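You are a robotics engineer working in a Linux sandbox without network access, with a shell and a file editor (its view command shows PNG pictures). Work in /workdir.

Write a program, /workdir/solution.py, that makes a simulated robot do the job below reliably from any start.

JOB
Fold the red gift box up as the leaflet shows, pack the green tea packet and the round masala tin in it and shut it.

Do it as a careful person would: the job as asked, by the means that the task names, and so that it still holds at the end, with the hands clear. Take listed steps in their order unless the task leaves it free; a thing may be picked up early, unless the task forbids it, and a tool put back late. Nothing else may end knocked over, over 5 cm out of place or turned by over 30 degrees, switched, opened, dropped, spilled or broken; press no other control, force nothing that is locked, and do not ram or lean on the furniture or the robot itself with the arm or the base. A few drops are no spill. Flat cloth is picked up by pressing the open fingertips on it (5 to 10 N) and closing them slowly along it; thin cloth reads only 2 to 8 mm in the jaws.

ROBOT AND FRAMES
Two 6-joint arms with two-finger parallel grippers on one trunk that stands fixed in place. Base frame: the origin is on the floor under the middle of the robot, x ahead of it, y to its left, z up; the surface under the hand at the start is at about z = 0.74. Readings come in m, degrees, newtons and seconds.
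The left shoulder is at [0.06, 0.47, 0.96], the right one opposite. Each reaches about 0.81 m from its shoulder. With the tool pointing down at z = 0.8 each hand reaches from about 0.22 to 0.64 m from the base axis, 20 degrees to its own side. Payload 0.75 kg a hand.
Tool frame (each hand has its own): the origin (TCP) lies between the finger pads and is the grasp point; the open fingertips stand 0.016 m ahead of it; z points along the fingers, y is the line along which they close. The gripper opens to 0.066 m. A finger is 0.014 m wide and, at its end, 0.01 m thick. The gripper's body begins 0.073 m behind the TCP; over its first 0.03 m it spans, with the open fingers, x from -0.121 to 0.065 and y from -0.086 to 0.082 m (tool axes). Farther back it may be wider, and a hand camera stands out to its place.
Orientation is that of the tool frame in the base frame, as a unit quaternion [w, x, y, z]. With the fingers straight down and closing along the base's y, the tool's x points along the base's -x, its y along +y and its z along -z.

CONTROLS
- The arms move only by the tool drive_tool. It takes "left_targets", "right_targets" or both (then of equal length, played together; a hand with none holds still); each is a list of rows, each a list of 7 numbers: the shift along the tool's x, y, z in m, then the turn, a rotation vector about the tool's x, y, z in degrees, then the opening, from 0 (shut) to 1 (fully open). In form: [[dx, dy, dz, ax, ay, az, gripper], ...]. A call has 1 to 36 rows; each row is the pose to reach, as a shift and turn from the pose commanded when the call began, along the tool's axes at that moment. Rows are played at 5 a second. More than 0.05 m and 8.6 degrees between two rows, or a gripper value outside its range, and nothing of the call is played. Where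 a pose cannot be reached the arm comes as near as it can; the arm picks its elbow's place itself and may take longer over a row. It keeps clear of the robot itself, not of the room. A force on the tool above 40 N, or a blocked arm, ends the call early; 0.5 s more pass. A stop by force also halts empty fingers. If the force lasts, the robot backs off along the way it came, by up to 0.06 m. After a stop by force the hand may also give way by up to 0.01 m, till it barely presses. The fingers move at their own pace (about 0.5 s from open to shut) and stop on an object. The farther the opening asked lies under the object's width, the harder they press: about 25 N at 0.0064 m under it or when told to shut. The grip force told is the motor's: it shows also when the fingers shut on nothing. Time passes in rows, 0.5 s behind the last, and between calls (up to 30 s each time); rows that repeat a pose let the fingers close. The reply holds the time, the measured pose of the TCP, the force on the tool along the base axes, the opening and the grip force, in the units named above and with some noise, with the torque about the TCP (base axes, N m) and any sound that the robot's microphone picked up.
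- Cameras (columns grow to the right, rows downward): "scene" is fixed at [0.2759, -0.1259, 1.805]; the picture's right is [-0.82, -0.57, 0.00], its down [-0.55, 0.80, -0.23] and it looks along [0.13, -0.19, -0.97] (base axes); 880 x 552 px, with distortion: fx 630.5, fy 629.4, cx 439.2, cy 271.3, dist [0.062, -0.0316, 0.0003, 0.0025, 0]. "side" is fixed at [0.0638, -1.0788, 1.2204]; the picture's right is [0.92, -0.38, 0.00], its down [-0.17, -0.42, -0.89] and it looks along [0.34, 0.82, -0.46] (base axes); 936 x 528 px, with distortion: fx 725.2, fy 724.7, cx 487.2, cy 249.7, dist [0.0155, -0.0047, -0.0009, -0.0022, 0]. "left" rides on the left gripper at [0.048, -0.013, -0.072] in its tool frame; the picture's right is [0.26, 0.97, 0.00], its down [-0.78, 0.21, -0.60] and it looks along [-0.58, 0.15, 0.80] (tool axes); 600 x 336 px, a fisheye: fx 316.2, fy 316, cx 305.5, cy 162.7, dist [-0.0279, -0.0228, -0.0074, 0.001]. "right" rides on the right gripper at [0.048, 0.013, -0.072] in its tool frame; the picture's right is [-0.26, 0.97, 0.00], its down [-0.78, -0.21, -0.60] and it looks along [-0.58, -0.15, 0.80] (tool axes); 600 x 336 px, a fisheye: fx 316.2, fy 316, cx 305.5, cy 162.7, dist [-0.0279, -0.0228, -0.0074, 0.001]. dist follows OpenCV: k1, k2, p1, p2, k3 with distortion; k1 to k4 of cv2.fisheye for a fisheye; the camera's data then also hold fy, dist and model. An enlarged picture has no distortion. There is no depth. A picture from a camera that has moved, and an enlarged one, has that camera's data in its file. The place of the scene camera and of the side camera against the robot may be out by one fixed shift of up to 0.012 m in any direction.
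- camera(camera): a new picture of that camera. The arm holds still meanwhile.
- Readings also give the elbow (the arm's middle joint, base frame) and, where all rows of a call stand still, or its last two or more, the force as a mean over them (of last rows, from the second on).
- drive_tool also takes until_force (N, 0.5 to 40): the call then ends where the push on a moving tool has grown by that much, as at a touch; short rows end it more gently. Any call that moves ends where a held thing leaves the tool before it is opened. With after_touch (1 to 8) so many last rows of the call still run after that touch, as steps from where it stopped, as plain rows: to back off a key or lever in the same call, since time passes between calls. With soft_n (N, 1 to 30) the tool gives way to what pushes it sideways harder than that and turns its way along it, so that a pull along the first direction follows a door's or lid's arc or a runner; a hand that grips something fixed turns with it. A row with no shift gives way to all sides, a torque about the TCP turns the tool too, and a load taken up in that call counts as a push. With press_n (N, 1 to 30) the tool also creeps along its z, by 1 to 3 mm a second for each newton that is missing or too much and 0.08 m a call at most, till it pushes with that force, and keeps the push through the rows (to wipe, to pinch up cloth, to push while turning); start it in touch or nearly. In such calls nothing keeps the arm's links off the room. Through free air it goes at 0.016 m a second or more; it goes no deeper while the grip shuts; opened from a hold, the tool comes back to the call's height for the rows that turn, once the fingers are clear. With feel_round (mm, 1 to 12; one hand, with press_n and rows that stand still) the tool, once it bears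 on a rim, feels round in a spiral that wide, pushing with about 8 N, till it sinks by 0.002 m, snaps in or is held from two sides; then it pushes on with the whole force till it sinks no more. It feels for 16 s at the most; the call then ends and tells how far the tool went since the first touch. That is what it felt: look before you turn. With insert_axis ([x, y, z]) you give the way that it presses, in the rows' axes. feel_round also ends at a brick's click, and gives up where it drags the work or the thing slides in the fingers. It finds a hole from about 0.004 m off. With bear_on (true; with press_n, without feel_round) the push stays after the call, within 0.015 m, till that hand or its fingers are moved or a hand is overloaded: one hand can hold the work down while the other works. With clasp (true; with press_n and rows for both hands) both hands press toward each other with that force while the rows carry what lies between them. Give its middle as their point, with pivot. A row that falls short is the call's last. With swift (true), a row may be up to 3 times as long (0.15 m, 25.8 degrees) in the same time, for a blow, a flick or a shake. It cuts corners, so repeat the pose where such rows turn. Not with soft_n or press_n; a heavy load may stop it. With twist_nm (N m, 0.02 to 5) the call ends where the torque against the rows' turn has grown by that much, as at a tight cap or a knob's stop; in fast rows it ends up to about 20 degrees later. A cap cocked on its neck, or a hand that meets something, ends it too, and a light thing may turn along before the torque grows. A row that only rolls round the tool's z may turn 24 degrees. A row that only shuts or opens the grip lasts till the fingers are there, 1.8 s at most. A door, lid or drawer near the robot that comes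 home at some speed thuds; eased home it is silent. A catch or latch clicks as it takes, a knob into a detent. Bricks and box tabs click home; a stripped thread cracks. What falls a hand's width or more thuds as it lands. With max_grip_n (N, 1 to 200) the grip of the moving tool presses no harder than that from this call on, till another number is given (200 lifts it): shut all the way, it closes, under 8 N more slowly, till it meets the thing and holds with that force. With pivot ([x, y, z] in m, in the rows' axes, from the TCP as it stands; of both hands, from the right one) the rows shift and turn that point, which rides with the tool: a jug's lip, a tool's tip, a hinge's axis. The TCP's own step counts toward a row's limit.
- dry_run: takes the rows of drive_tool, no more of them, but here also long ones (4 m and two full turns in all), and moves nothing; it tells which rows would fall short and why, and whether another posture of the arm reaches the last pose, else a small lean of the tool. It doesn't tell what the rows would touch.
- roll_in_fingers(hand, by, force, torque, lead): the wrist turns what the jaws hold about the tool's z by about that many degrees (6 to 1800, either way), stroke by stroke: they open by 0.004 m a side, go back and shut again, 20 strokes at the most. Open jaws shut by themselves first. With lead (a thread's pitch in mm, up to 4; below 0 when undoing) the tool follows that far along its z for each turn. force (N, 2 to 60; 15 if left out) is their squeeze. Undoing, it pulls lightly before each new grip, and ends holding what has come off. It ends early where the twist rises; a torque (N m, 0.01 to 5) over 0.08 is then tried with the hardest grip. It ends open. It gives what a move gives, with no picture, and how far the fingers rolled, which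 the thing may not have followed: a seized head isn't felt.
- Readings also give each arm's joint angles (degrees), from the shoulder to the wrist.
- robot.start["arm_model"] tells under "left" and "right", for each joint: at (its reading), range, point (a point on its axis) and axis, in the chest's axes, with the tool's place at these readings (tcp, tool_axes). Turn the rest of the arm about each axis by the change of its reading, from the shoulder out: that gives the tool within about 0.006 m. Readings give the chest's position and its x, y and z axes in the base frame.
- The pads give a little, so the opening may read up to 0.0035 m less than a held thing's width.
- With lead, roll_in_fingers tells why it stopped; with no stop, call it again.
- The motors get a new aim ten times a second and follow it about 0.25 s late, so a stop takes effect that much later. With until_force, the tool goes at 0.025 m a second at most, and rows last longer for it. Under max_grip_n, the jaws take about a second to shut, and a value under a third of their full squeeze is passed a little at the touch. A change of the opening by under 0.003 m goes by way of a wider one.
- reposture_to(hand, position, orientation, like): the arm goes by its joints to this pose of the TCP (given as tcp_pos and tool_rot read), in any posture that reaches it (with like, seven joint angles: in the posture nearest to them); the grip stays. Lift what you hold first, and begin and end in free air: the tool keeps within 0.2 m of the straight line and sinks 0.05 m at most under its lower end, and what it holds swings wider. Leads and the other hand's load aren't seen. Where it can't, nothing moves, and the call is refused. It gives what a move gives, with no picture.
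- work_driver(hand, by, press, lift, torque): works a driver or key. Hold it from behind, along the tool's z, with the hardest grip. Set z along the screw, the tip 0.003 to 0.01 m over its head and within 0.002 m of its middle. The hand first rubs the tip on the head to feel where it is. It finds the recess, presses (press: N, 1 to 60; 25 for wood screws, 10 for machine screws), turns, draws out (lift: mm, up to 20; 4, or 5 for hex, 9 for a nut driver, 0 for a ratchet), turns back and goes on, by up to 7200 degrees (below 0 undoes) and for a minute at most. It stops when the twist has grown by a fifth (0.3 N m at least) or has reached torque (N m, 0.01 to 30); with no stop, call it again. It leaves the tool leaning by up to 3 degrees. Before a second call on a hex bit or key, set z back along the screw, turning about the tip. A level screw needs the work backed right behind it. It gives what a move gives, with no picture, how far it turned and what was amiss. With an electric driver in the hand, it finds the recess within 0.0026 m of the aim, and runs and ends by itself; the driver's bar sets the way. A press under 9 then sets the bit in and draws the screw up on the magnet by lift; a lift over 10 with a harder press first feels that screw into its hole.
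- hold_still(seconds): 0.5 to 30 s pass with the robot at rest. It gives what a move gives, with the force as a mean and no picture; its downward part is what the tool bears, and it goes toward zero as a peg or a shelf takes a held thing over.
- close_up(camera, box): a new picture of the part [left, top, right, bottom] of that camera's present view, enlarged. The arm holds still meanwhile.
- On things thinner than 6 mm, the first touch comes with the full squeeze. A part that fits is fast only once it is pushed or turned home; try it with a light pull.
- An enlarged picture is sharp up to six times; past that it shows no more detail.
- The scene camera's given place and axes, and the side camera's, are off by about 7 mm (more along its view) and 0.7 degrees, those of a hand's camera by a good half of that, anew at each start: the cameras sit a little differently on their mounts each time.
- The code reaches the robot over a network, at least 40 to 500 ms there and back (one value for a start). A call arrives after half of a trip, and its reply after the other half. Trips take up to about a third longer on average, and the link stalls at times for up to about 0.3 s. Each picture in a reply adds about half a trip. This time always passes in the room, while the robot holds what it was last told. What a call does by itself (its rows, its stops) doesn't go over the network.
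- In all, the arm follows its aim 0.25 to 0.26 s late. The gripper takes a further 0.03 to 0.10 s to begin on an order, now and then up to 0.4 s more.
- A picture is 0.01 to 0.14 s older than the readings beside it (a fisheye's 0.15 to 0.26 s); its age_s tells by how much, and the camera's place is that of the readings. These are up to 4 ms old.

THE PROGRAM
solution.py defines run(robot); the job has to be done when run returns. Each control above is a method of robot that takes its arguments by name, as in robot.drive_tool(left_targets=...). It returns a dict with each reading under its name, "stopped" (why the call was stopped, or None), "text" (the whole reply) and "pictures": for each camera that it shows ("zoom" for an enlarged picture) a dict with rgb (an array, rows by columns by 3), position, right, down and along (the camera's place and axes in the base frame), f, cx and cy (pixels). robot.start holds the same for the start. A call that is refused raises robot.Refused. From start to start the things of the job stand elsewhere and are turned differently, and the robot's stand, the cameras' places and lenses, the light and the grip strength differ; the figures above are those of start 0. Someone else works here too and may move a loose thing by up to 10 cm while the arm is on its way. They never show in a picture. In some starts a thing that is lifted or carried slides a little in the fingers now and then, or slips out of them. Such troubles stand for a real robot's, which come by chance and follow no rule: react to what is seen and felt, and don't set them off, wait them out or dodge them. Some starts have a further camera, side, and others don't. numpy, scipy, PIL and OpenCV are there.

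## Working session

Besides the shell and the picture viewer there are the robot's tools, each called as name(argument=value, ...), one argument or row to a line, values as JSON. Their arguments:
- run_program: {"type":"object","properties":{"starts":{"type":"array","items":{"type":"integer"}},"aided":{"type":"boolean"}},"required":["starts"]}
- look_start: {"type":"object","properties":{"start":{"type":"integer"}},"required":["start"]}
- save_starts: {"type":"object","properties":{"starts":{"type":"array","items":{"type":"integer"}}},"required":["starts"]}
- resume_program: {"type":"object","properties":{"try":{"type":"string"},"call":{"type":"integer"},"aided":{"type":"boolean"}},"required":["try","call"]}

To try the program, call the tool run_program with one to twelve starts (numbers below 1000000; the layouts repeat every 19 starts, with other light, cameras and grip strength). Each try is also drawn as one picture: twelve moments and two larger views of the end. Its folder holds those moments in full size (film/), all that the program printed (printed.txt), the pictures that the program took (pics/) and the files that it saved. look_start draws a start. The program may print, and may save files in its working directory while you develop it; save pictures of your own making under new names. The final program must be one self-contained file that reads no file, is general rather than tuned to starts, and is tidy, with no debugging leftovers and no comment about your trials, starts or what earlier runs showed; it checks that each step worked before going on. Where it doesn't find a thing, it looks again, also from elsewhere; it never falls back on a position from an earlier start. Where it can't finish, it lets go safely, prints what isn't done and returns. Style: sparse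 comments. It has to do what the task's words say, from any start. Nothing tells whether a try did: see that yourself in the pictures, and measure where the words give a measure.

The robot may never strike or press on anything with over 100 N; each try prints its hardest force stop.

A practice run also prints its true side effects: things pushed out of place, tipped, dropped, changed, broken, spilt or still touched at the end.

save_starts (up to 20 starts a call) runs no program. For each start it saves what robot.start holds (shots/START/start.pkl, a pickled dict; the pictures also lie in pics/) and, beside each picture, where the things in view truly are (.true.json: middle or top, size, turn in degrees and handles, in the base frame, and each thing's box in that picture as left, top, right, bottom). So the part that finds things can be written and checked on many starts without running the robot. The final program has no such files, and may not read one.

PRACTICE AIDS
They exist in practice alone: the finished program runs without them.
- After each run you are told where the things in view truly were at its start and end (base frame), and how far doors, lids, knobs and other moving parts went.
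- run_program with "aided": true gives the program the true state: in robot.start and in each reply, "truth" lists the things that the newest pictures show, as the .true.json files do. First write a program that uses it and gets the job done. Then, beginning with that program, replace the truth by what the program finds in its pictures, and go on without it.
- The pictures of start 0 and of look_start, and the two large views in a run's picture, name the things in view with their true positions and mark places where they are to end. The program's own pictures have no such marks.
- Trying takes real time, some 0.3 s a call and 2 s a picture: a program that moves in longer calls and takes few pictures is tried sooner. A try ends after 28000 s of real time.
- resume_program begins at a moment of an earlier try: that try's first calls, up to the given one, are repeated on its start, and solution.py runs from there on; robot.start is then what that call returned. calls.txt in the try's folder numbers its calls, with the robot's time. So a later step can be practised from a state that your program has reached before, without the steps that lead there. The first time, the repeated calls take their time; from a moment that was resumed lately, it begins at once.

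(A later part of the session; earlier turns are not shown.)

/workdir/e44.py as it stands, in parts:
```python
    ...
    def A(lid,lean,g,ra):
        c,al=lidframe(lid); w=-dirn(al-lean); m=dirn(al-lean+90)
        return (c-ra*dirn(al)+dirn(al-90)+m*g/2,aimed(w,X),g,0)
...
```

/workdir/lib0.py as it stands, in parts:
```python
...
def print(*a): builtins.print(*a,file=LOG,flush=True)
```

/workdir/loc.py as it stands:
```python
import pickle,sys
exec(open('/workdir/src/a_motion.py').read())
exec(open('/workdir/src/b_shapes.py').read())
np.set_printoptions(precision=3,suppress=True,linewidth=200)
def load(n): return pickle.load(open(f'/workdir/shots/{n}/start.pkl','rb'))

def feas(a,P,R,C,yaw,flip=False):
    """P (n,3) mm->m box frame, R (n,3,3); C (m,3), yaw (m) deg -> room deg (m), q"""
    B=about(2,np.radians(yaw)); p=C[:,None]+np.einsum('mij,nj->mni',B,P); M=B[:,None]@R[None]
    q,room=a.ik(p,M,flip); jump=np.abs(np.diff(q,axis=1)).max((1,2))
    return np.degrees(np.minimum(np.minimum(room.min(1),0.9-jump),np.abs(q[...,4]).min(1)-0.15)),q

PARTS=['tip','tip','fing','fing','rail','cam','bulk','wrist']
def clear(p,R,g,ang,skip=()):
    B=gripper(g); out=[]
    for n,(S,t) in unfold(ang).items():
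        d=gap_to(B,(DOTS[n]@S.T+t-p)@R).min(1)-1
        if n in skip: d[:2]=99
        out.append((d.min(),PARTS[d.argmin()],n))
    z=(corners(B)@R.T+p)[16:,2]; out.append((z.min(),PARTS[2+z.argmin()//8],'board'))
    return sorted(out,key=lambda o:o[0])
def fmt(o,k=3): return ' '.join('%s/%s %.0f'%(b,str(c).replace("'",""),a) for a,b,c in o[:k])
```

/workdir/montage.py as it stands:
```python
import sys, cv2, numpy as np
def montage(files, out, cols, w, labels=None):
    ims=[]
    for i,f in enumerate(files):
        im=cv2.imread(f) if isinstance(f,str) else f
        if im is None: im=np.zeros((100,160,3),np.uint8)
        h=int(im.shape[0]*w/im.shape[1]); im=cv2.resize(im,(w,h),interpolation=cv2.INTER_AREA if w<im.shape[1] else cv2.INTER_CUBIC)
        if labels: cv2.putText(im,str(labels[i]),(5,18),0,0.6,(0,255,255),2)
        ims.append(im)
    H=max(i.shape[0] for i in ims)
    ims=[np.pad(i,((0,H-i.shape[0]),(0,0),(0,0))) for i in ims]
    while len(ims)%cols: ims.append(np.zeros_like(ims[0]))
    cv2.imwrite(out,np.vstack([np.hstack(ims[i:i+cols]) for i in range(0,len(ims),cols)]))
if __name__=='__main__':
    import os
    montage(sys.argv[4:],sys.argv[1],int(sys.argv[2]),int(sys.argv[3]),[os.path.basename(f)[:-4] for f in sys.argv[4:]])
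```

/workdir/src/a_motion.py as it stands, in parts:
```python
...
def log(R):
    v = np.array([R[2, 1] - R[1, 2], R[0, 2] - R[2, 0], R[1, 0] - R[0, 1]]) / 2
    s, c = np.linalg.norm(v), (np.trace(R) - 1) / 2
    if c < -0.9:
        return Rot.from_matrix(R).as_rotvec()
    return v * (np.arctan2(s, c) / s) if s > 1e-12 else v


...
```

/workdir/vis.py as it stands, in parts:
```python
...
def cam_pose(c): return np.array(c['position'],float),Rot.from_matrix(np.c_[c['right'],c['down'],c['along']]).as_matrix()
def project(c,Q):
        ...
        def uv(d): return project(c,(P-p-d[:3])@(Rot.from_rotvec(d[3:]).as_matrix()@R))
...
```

View /workdir/v/m2.png

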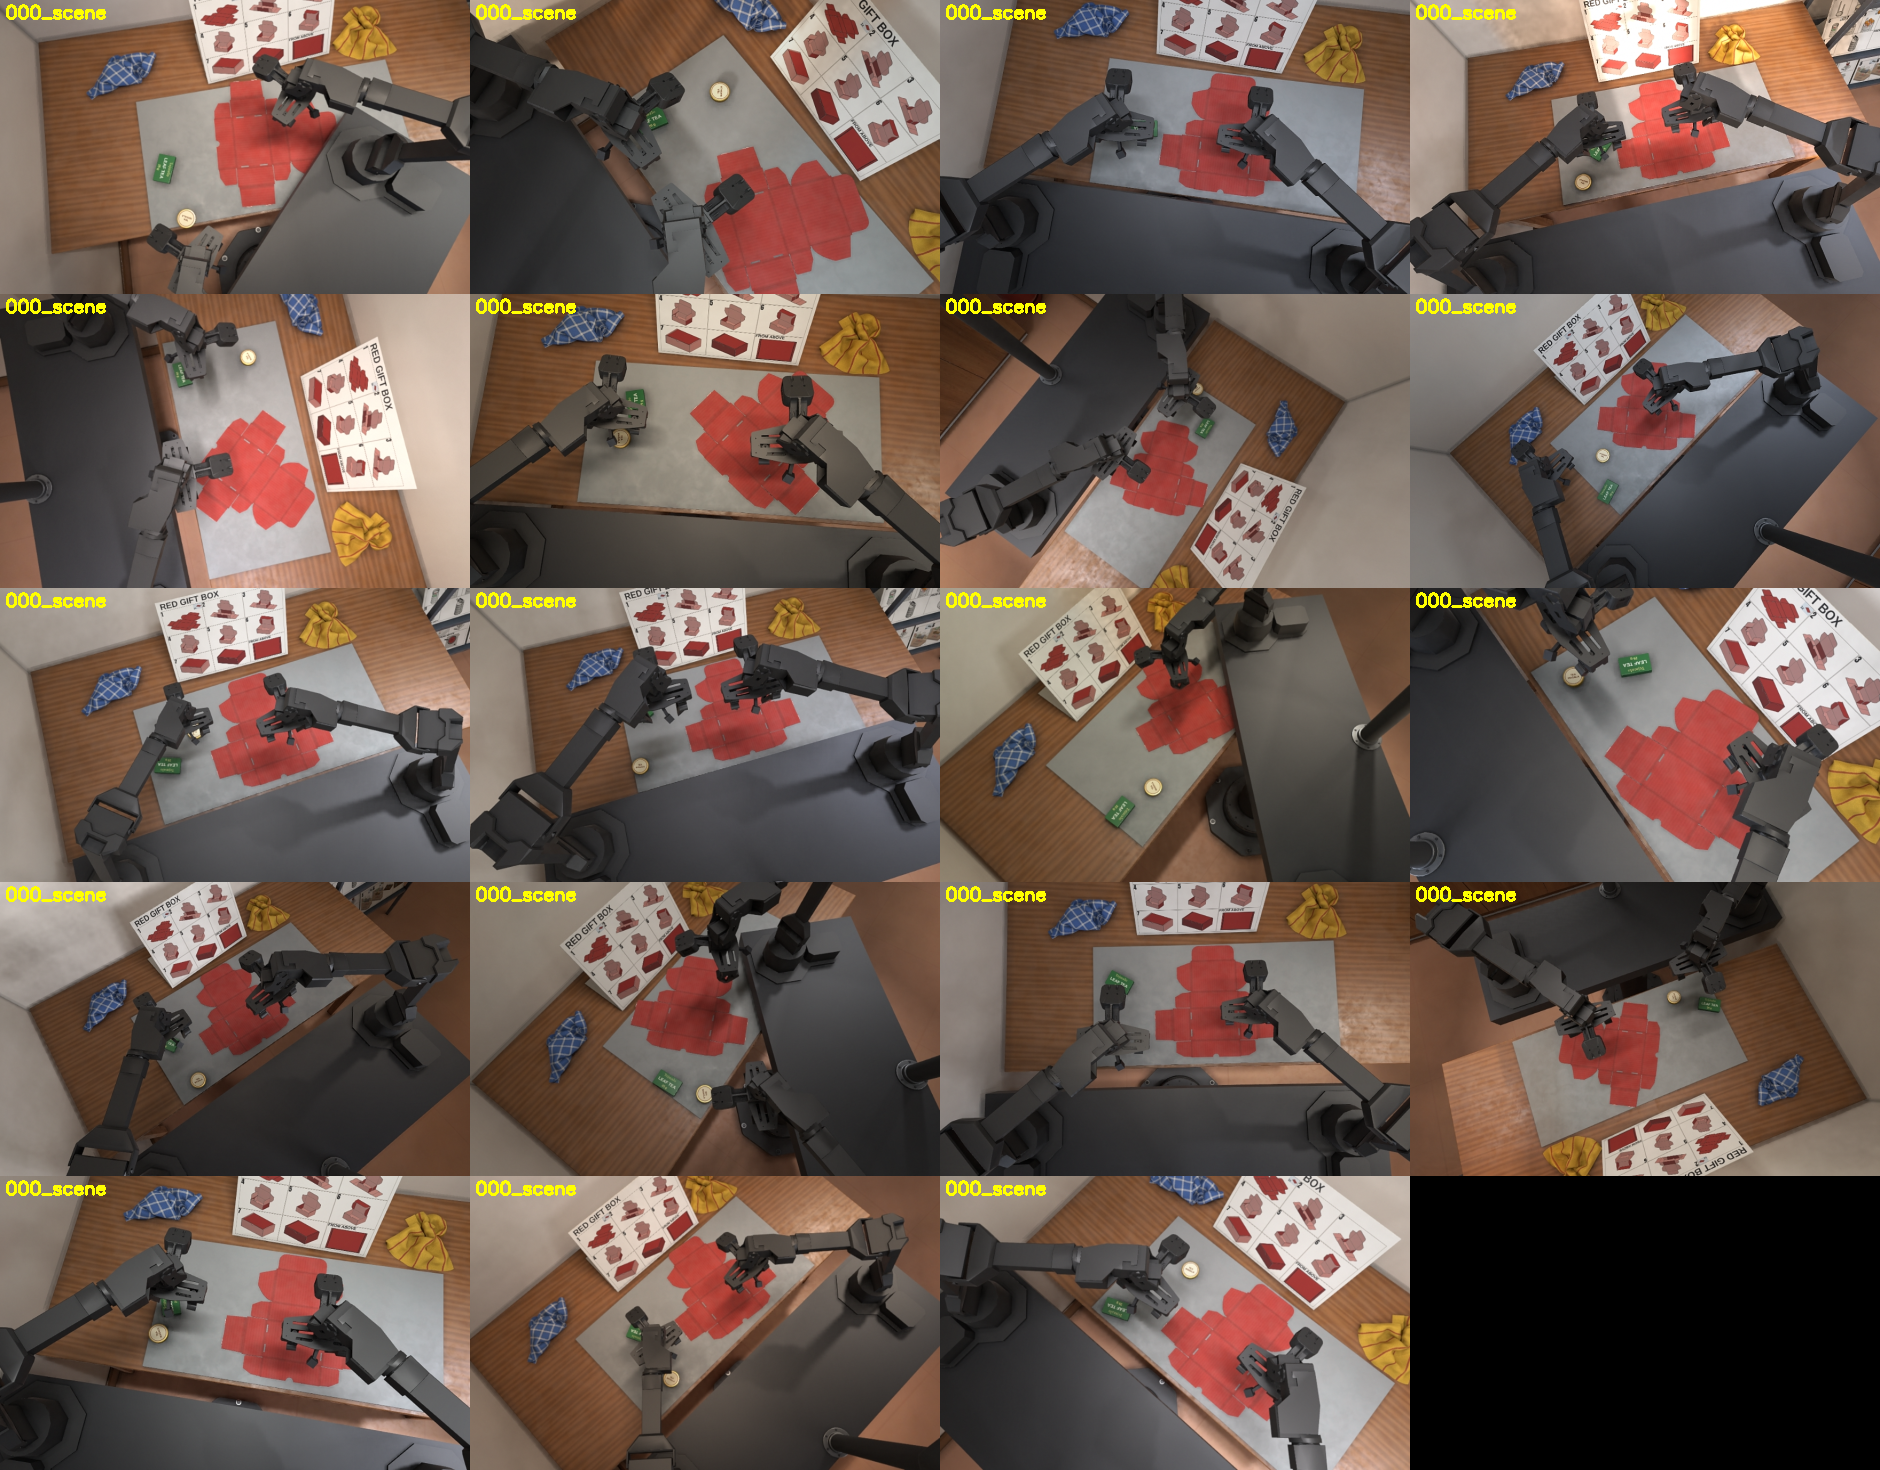

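```bash
cd /workdir && python3 montage.py v/m.png 3 620 runs/035*/pics/075_zoom.png runs/036*/pics/157_zoom.png runs/038*/pics/212_zoom.png runs/043*/pics/275_zoom.png runs/057*/pics/448_zoom.png runs/059*/pics/502_zoom.png runs/059*/pics/520_zoom.png runs/037*/pics/177_left.png runs/038*/pics/254_left.png
```

```text
(no output)
```

View /workdir/v/m.png

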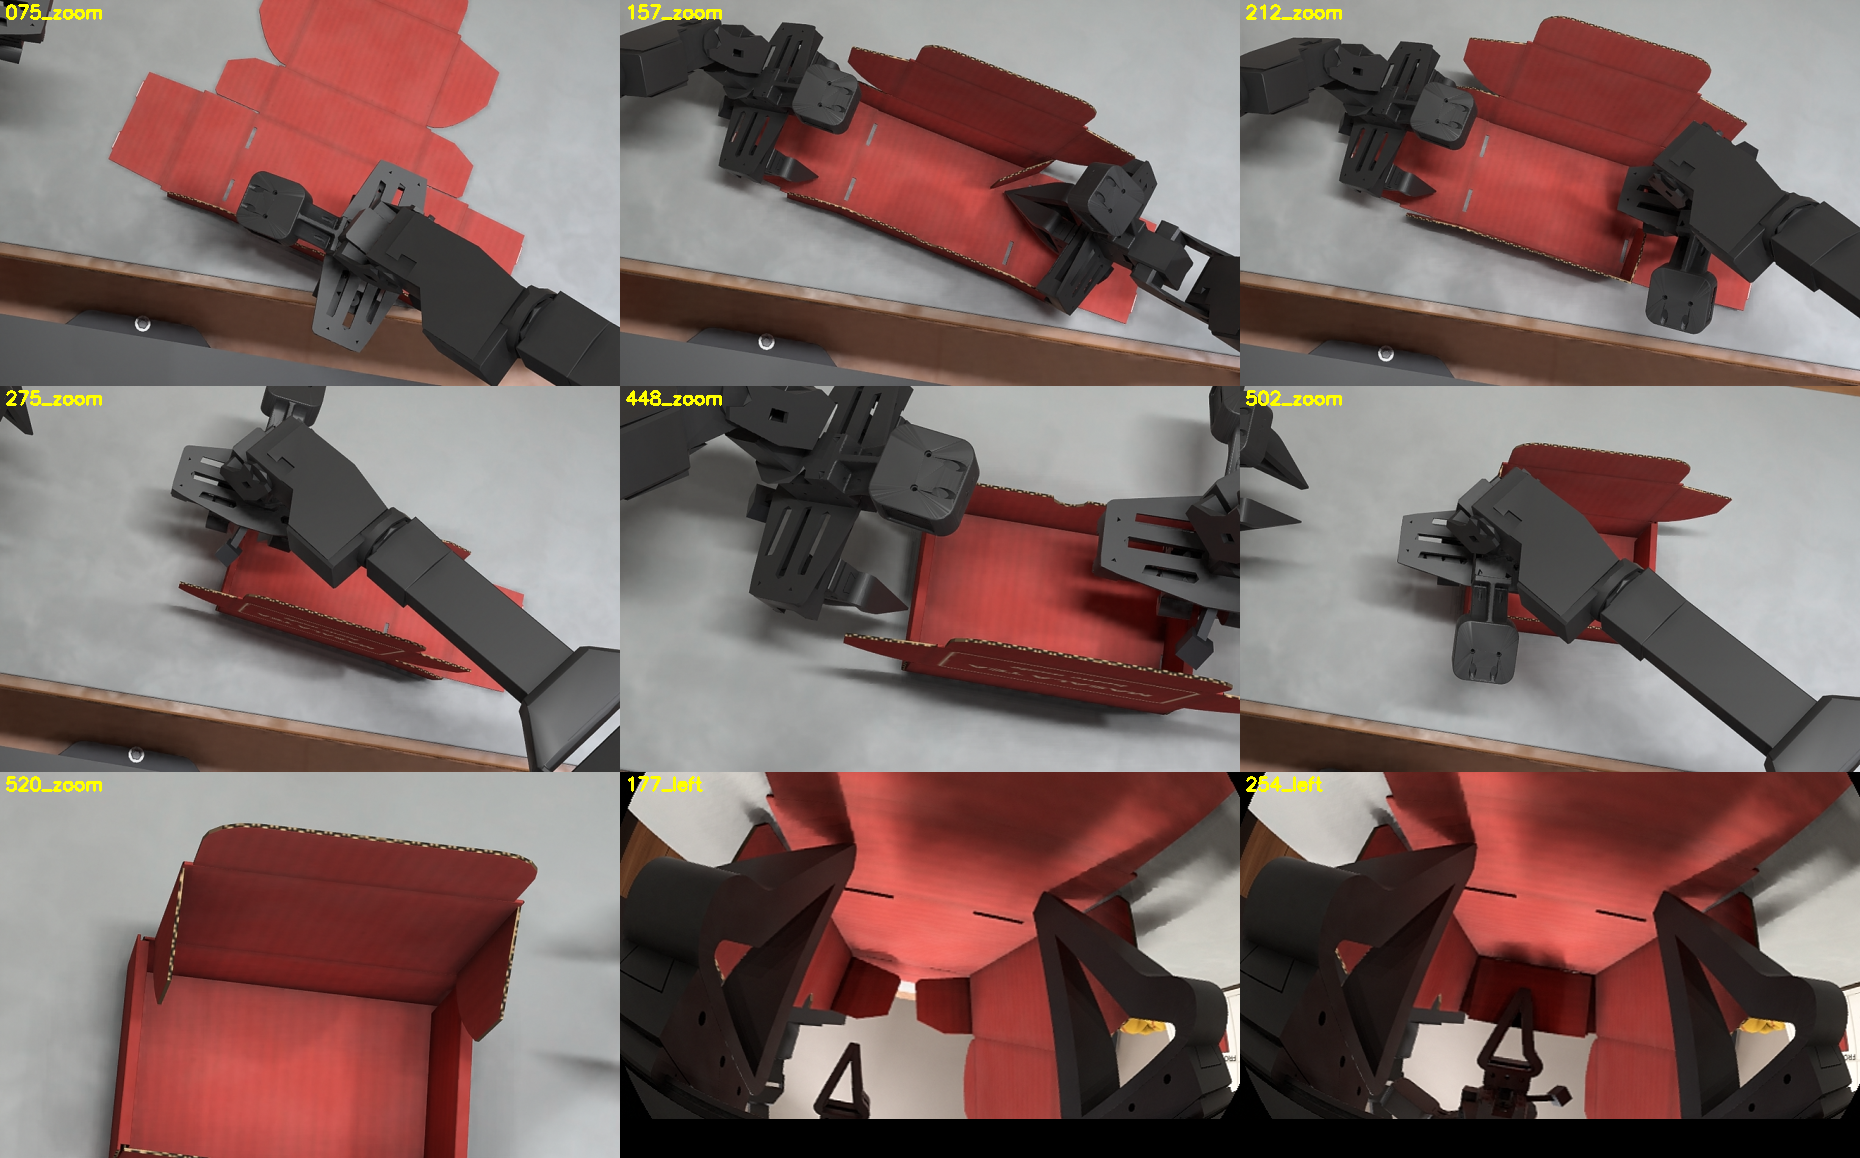

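save_starts(
  starts=[19,20,21,22,23,24,25,26,27,28,29,30,31,32,33,34,35,36,37],
)

```text
shots/19: start.pkl, pics/000_scene.true.json, pics/000_right.true.json, pics/000_left.true.json, pics/000_side.true.json
shots/20: start.pkl, pics/000_scene.true.json, pics/000_right.true.json, pics/000_left.true.json, pics/000_side.true.json
shots/21: start.pkl, pics/000_scene.true.json, pics/000_right.true.json, pics/000_left.true.json, pics/000_side.true.json
shots/22: start.pkl, pics/000_scene.true.json, pics/000_right.true.json, pics/000_left.true.json, pics/000_side.true.json
shots/23: start.pkl, pics/000_scene.true.json, pics/000_right.true.json, pics/000_left.true.json, pics/000_side.true.json
shots/24: start.pkl, pics/000_scene.true.json, pics/000_right.true.json, pics/000_left.true.json, pics/000_side.true.json
shots/25: start.pkl, pics/000_scene.true.json, pics/000_right.true.json, pics/000_left.true.json, pics/000_side.true.json
shots/26: start.pkl, pics/000_scene.true.json, pics/000_right.true.json, pics/000_left.true.json, pics/000_side.true.json
shots/27: start.pkl, pics/000_scene.true.json, pics/000_right.true.json, pics/000_left.true.json, pics/000_side.true.json
shots/28: start.pkl, pics/000_scene.true.json, pics/000_right.true.json, pics/000_left.true.json, pics/000_side.true.json
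shots/29: start.pkl, pics/000_scene.true.json, pics/000_right.true.json, pics/000_left.true.json, pics/000_side.true.json
shots/30: start.pkl, pics/000_scene.true.json, pics/000_right.true.json, pics/000_left.true.json, pics/000_side.true.json
shots/31: start.pkl, pics/000_scene.true.json, pics/000_right.true.json, pics/000_left.true.json, pics/000_side.true.json
shots/32: start.pkl, pics/000_scene.true.json, pics/000_right.true.json, pics/000_left.true.json, pics/000_side.true.json
shots/33: start.pkl, pics/000_scene.true.json, pics/000_right.true.json, pics/000_left.true.json, pics/000_side.true.json
shots/34: start.pkl, pics/000_scene.true.json, pics/000_right.true.json, pics/000_left.true.json, pics/000_side.true.json
shots/35: start.pkl, pics/000_scene.true.json, pics/000_right.true.json, pics/000_left.true.json, pics/000_side.true.json
shots/36: start.pkl, pics/000_scene.true.json, pics/000_right.true.json, pics/000_left.true.json, pics/000_side.true.json
shots/37: start.pkl, pics/000_scene.true.json, pics/000_right.true.json, pics/000_left.true.json, pics/000_side.true.json
```

```bash
cd /workdir && python3 - <<'E'
import json,pickle,numpy as np,glob
for n in list(range(19,38)):
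    for m in (n-19,n):
        st=pickle.load(open(f'shots/{m}/start.pkl','rb'))
        T={}
        for f in glob.glob(f'shots/{m}/pics/*.true.json'):
            j=json.load(open(f))
            for t in (j if isinstance(j,list) else j.get('things',j)): T[t['name']]=t
        c=st['pictures']['scene']
        if m==n and n<24 or m!=n and n<24: print(m,np.round(T['red gift box']['centre'],3),T['red gift box']['yaw'],np.round(c['position'],2),round(c['f']),c['rgb'].shape,list(st['pictures']),np.round(st['right_tcp_pos'],2),np.round(st['left_tcp_pos'],2))
print(list(T)); 
for k in T:
    if 'gift' not in k: print({a:b for a,b in T[k].items() if a!='box'})
E
python3 montage.py v/m2.png 5 376 $(for i in $(seq 19 37); do echo shots/$i/pics/000_scene.png; done)
```

```text
0 [ 0.369 -0.361  0.747] 130.0 [ 0.28 -0.13  1.8 ] 630 (552, 880, 3) ['scene', 'right', 'left', 'side'] [ 0.31 -0.43  1.01] [ 0.29 -0.01  0.95]
19 [ 0.369 -0.361  0.747] 130.0 [ 0.31 -0.1   1.8 ] 574 (552, 880, 3) ['scene', 'right', 'left', 'side'] [ 0.32 -0.42  1.  ] [ 0.28 -0.04  0.95]
1 [ 0.402 -0.178  0.747] -112.0 [ 0.27 -0.14  1.78] 740 (552, 880, 3) ['scene', 'right', 'left', 'side'] [ 0.27 -0.11  1.06] [0.27 0.1  1.07]
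20 [ 0.402 -0.178  0.747] -112.0 [0.27 0.21 1.75] 534 (552, 880, 3) ['scene', 'right', 'left', 'side'] [ 0.31 -0.17  1.06] [0.33 0.12 0.99]
2 [ 0.325 -0.111  0.747] -90.0 [0.24 0.03 1.74] 573 (552, 880, 3) ['scene', 'right', 'left', 'side'] [ 0.33 -0.11  0.99] [0.32 0.16 1.04]
21 [ 0.325 -0.111  0.747] -90.0 [0.08 0.14 1.69] 542 (552, 880, 3) ['scene', 'right', 'left', 'side'] [ 0.27 -0.1   1.07] [0.38 0.18 1.  ]
3 [ 0.384 -0.132  0.747] -90.0 [0.06 0.05 1.72] 524 (552, 880, 3) ['scene', 'right', 'left', 'side'] [ 0.33 -0.14  1.04] [0.33 0.11 0.98]
22 [ 0.384 -0.132  0.747] -90.0 [ 0.   -0.04  2.08] 740 (552, 880, 3) ['scene', 'right', 'left', 'side'] [ 0.37 -0.2   0.99] [0.34 0.11 0.99]
4 [ 0.424 -0.071  0.747] -139.0 [ 0.39 -0.07  1.82] 563 (552, 880, 3) ['scene', 'right', 'left', 'side'] [ 0.28 -0.07  1.07] [0.35 0.22 1.03]
23 [ 0.424 -0.071  0.747] -139.0 [ 0.27 -0.17  1.8 ] 678 (552, 880, 3) ['scene', 'right', 'left', 'side'] [ 0.35 -0.06  0.98] [0.36 0.22 1.03]
['red gift box', 'green tea packet', 'red gift box inside', 'round masala tin', 'red gift box left inner wall', 'red gift box left wall top', 'red gift box front wall', 'red gift box left outer wall', 'red gift box right front ear', 'red gift box right outer wall', 'red gift box left front ear', 'red gift box left back ear', 'grey work board', 'red gift box right wall top', 'red gift box back wall', 'red gift box right back ear']
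{'name': 'green tea packet', 'centre': [0.296, 0.219, 0.754], 'size': [0.085, 0.052, 0.017], 'yaw': 112.0, 'tilt': 0, 'foot_top_z': [0.746, 0.763]}
{'name': 'round masala tin', 'centre': [0.542, 0.13, 0.754], 'size': [0.056, 0.056, 0.017], 'yaw': -76.0, 'tilt': 0, 'foot_top_z': [0.746, 0.763]}
{'name': 'grey work board', 'centre': [0.457, -0.132, 0.743], 'size': [0.84, 0.42, 0.006], 'yaw': -90.0, 'tilt': 0, 'foot_top_z': [0.74, 0.746]}
```

View /workdir/v/m2.png

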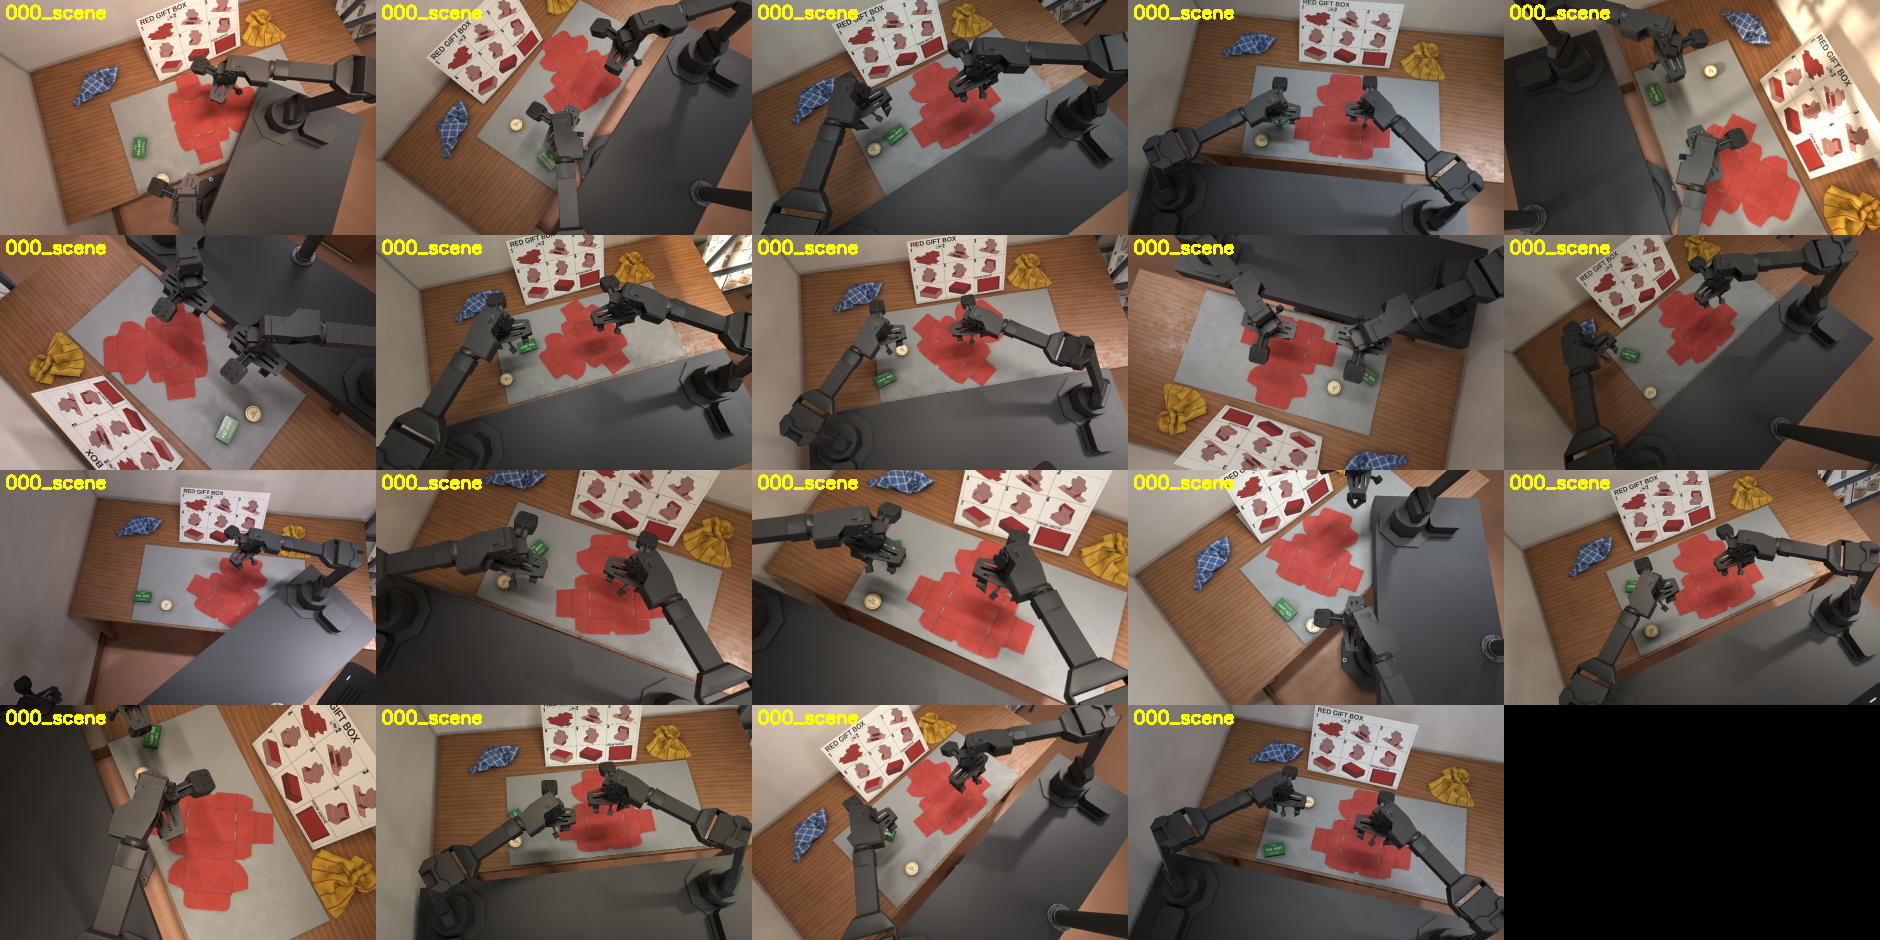

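```bash
cd /workdir
cat > t9.py <<'E'
from loc import *
from vis import project,cam_pose
import json,glob
def truth(n):
    T={}
    for f in glob.glob(f'shots/{n}/pics/*.true.json'):
        j=json.load(open(f))
        for t in (j if isinstance(j,list) else j.get('things',j)): T[t['name']]=t
    return T
if __name__=='__main__':
  st=load(0); print(np.round(st['arm_model']['right']['range']))
  rows=[]
  for cam in ('scene','left'):
   for name in ('green tea packet','round masala tin'):
    tiles=[]
    for n in range(38):
        c=load(n)['pictures'][cam]; p,R=cam_pose(c); t=truth(n).get(name)
        if t is None: continue
        g=np.mgrid[-60:60,-60:60].transpose(1,2,0)*.0012
        P=np.concatenate([g+t['centre'][:2],np.full((120,120,1),.763)],2); uv=project(c,(P-p)@R).astype(np.float32)
        tiles.append(cv2.resize(cv2.remap(c['rgb'],uv[...,0],uv[...,1],1),(92,92)))
    tiles=(tiles+[tiles[0]*0]*40)[:40]
    rows+=[np.hstack(tiles[:20]),np.hstack(tiles[20:])]
  cv2.imwrite('v/m.png',np.vstack(rows)[...,::-1])
  out=[]
  for n in range(38):
    T=truth(n); b=T['red gift box']
    for cam in ('scene','right'):
        c=load(n)['pictures'][cam]; f=cv2.GaussianBlur(c['rgb'].astype(np.float32),(0,0),1).reshape(-1,3)+3
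        l=np.log(f/f[:,1:2]); neutral=(np.abs(l).max(1)<.25)&(f[:,1]>np.percentile(f[:,1],55)); w=np.median(l[neutral],0); lev=np.median(f[neutral,1])
        l-=w; red=(l[:,0]>.6)&(l[:,2]>-.22); wood=(l[:,0]>.25)&(l[:,2]<-.3)
        out.append(np.r_[w[0],w[2],lev,np.percentile(l[red,0],[10,50,90]),np.percentile(l[red,2],[10,50,90]),np.percentile(l[wood,0],[10,50,90]),np.percentile(l[wood,2],[10,50,90])])
  out=np.array(out)
  for k in (0,1): print(np.percentile(out[k::2],[0,50,100],axis=0).round(2))
E
python3 t9.py
```

```text
[[-175.  175.]
 [-104.   70.]
 [   0.    0.]
 [   2.  178.]
 [-175.  175.]
 [-105.  126.]
 [-175.  175.]]
[[ -0.02  -0.12 109.38   0.7    0.77   0.83  -0.13  -0.1   -0.06   0.29   0.3    0.33  -1.    -0.4   -0.34]
 [  0.05  -0.06 134.5    0.75   0.83   0.89  -0.07  -0.05  -0.03   0.31   0.34   0.38  -0.43  -0.36  -0.31]
 [  0.13   0.04 192.13   0.79   0.87   0.94   0.     0.01   0.03   0.34   0.39   0.45  -0.36  -0.33  -0.3 ]]
[[ -0.05  -0.1  145.96   0.71   0.79   0.88  -0.13  -0.11  -0.08   0.28   0.33   0.38  -1.03  -0.41  -0.35]
 [  0.02  -0.03 184.99   0.77   0.84   0.91  -0.08  -0.07  -0.05   0.31   0.36   0.39  -0.77  -0.39  -0.32]
 [  0.07   0.04 226.65   0.79   0.88   0.95  -0.04  -0.03  -0.     0.34   0.38   0.44  -0.39  -0.34  -0.31]]
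```

View /workdir/v/m.png

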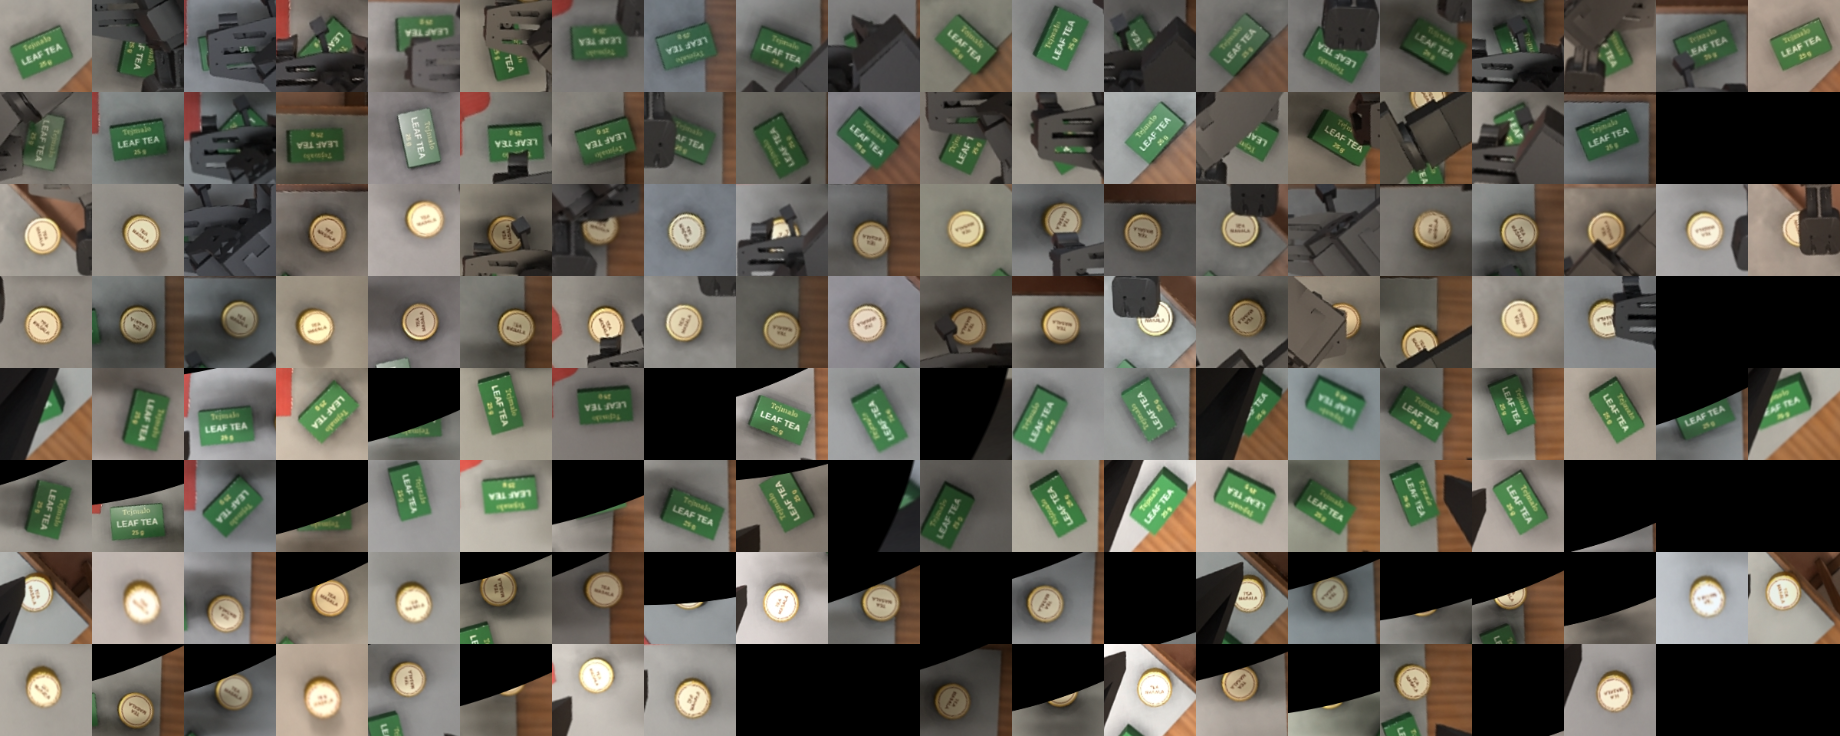

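```bash
cd /workdir && for r in 035 043 048 049 053 059 063; do echo "== $r"; cut -c1-210 runs/${r}_start16/log.txt | sed 's/F \[[^]]*\]//; s/e \[[^]]*\]//' | awk 'NR==1{print} {a[NR]=$0} END{n=NR; for(i=int(n/3);i<=n;i+=int(n/3)) print a[i]}'; done; python3 montage.py v/m.png 2 760 shots/0/pics/000_side.png shots/13/pics/000_side.png shots/32/pics/000_side.png shots/29/pics/000_side.png
```

```text
== 035
0 fw=86 lfe=-5 rfe=-5 box [0.341, -0.151, 0.747] yaw -105.0 tilt 0
away t 149.0   w 66.2 0N fw=86 rbe=32 rfe=-5 box [0.345, -0.148, 0.747] yaw -105.0 tilt 0
80 5 t 172.8   w 0.8 33N bw=79 fw=86 rbe=4 rfe=-5 box [0.346, -0.144, 0.749] yaw -105.0 tilt 1
end bw=84 fw=86 rfe=-5 box [0.358, -0.143, 0.747] yaw -104.0 tilt 0
== 043
0 bw=84 fw=84 lbe=-4 lfe=-5 rbe=89 rfe=89 riw=94 row=90 rwt=85 box [0.359, -0.144, 0.747] yaw -103.0 tilt 0
88 t 459.8   w 0.6 32N fw=87 lbe=88 lfe=89 rbe=89 rfe=90 riw=94 row=90 rwt=85 box [0.392, -0.146, 0.747] yaw 86.0 tilt 0
at edge bw=84 fw=87 rbe=90 rfe=90 riw=94 row=90 rwt=86 box [0.394, -0.14, 0.747] yaw 87.0 tilt 0
down 25 t 574.9   w 0.9 33N bw=84 fw=89 lbe=88 lfe=87 rbe=90 rfe=90 riw=94 row=90 rwt=86 box [0.392, -0.133, 0.747] yaw 86.0 tilt 0
== 048
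0 fw=88 lbe=79 lfe=88 rbe=90 rfe=90 riw=88 row=90 rwt=93 box [0.392, -0.145, 0.747] yaw 83.0 tilt 0
[-87. -12.  63.] t 527.4   w 0.0 23N lbe=90 lfe=90 liw=33 low=90 lwt=6 rbe=90 rfe=90 riw=84 row=90 rwt=96 box [0.394, -0.143, 0.747] yaw 84.0 tilt 0
(72, 22, 87) t 546.5   w 22.7 0N lbe=89 lfe=89 liw=22 low=87 lwt=84 rbe=90 rfe=90 riw=83 row=90 rwt=96 box [0.401, -0.131, 0.747] yaw 88.0 tilt 0
end fw=87 lbe=88 lfe=88 liw=15 low=73 lwt=90 rbe=90 rfe=90 riw=83 row=90 rwt=96 box [0.405, -0.123, 0.747] yaw 90.0 tilt 0
== 049
0 lbe=89 lfe=90 liw=30 low=89 lwt=65 rbe=90 rfe=90 riw=84 row=90 rwt=96 box [0.394, -0.143, 0.747] yaw 84.0 tilt 0
[-131.  -12.   53.] t 539.5   w 66.1 0N lbe=83 lfe=88 liw=36 low=48 lwt=61 rbe=90 rfe=90 riw=84 row=90 rwt=97 box [0.394, -0.143, 0.747] yaw 84.0 tilt 0
[-76. -12.  56.] t 545.3   w 40.0 0N lbe=88 lfe=89 liw=37 low=80 lwt=61 rbe=90 rfe=90 riw=84 row=90 rwt=97 box [0.394, -0.143, 0.747] yaw 84.0 tilt 0
[-74. -12.  26.] t 550.6   w 30.9 0N fw=87 lbe=90 lfe=90 liw=50 low=90 lwt=97 rbe=90 rfe=90 riw=83 row=90 rwt=97 box [0.395, -0.142, 0.747] yaw 85.0 tilt 0
== 053
0 lbe=90 lfe=90 liw=101 low=90 lwt=78 rbe=90 rfe=90 riw=82 row=90 rwt=97 box [0.399, -0.137, 0.747] yaw 88.0 tilt 0
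pressed lbe=90 lfe=90 liw=89 low=90 lwt=92 rbe=90 rfe=90 riw=82 row=90 rwt=97 box [0.4, -0.136, 0.747] yaw 89.0 tilt 0
110 bw=85 fw=87 lbe=90 llw=95 lwt=91 l=2 rbe=90 rfe=90 riw=82 row=90 rwt=97 box [0.409, -0.13, 0.749] yaw 95.0 tilt 1
end bw=85 fw=87 liw=89 lwt=91 l=-7 rbe=89 rfe=90 riw=83 rlw=22 row=90 rwt=98 box [0.395, -0.105, 0.828] yaw 86.0 tilt 71
== 059
0 bw=90 fw=91 lbe=90 lfe=90 liw=89 llw=91 low=90 lwt=91 rwt=96 box [0.39, -0.126, 0.747] yaw 89.0 tilt 0
holding t 712.6   w 1.8 34N bw=90 fw=90 lbe=90 lfe=90 liw=89 llw=90 low=90 lwt=92 rfe=90 box [0.413, -0.141, 0.748] yaw -88.0 tilt 1
round bw=90 lbe=90 liw=89 llw=90 lwt=92 rbe=90 riw=83 rlw=92 row=90 rwt=96 box [0.414, -0.141, 0.747] yaw -88.0 tilt 0
bent bw=90 fw=90 liw=89 llw=90 lwt=91 l=5 rfe=90 riw=83 rlw=92 row=90 rwt=96 tf=84 box [0.423, -0.137, 0.751] yaw -89.0 tilt 4
== 063
0 bw=90 fw=89 liw=89 llw=91 lwt=91 rfe=90 riw=83 rlw=92 row=90 rwt=96 tf=46 box [0.436, -0.137, 0.747] yaw -90.0 tilt 0
loose t 776.1   w 31.3 0N bw=90 fw=89 liw=89 llw=91 low=90 lwt=91 l=17 riw=83 rlw=92 row=90 rwt=96 tf=114 box [0.438, -0.138, 0.747] yaw -90.0 tilt 0
shut t 783.4   w 62.2 0N fw=89 liw=88 llw=91 low=90 lwt=91 l=92 rfe=90 riw=83 rlw=92 rwt=96 tf=88 box [0.432, -0.137, 0.747] yaw -90.0 tilt 0
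up t 791.5   w 62.2 0N fw=89 liw=88 llw=91 low=90 lwt=91 l=92 rfe=90 riw=83 rlw=92 row=90 rwt=96 tf=88 box [0.431, -0.137, 0.747] yaw -90.0 tilt 0
```

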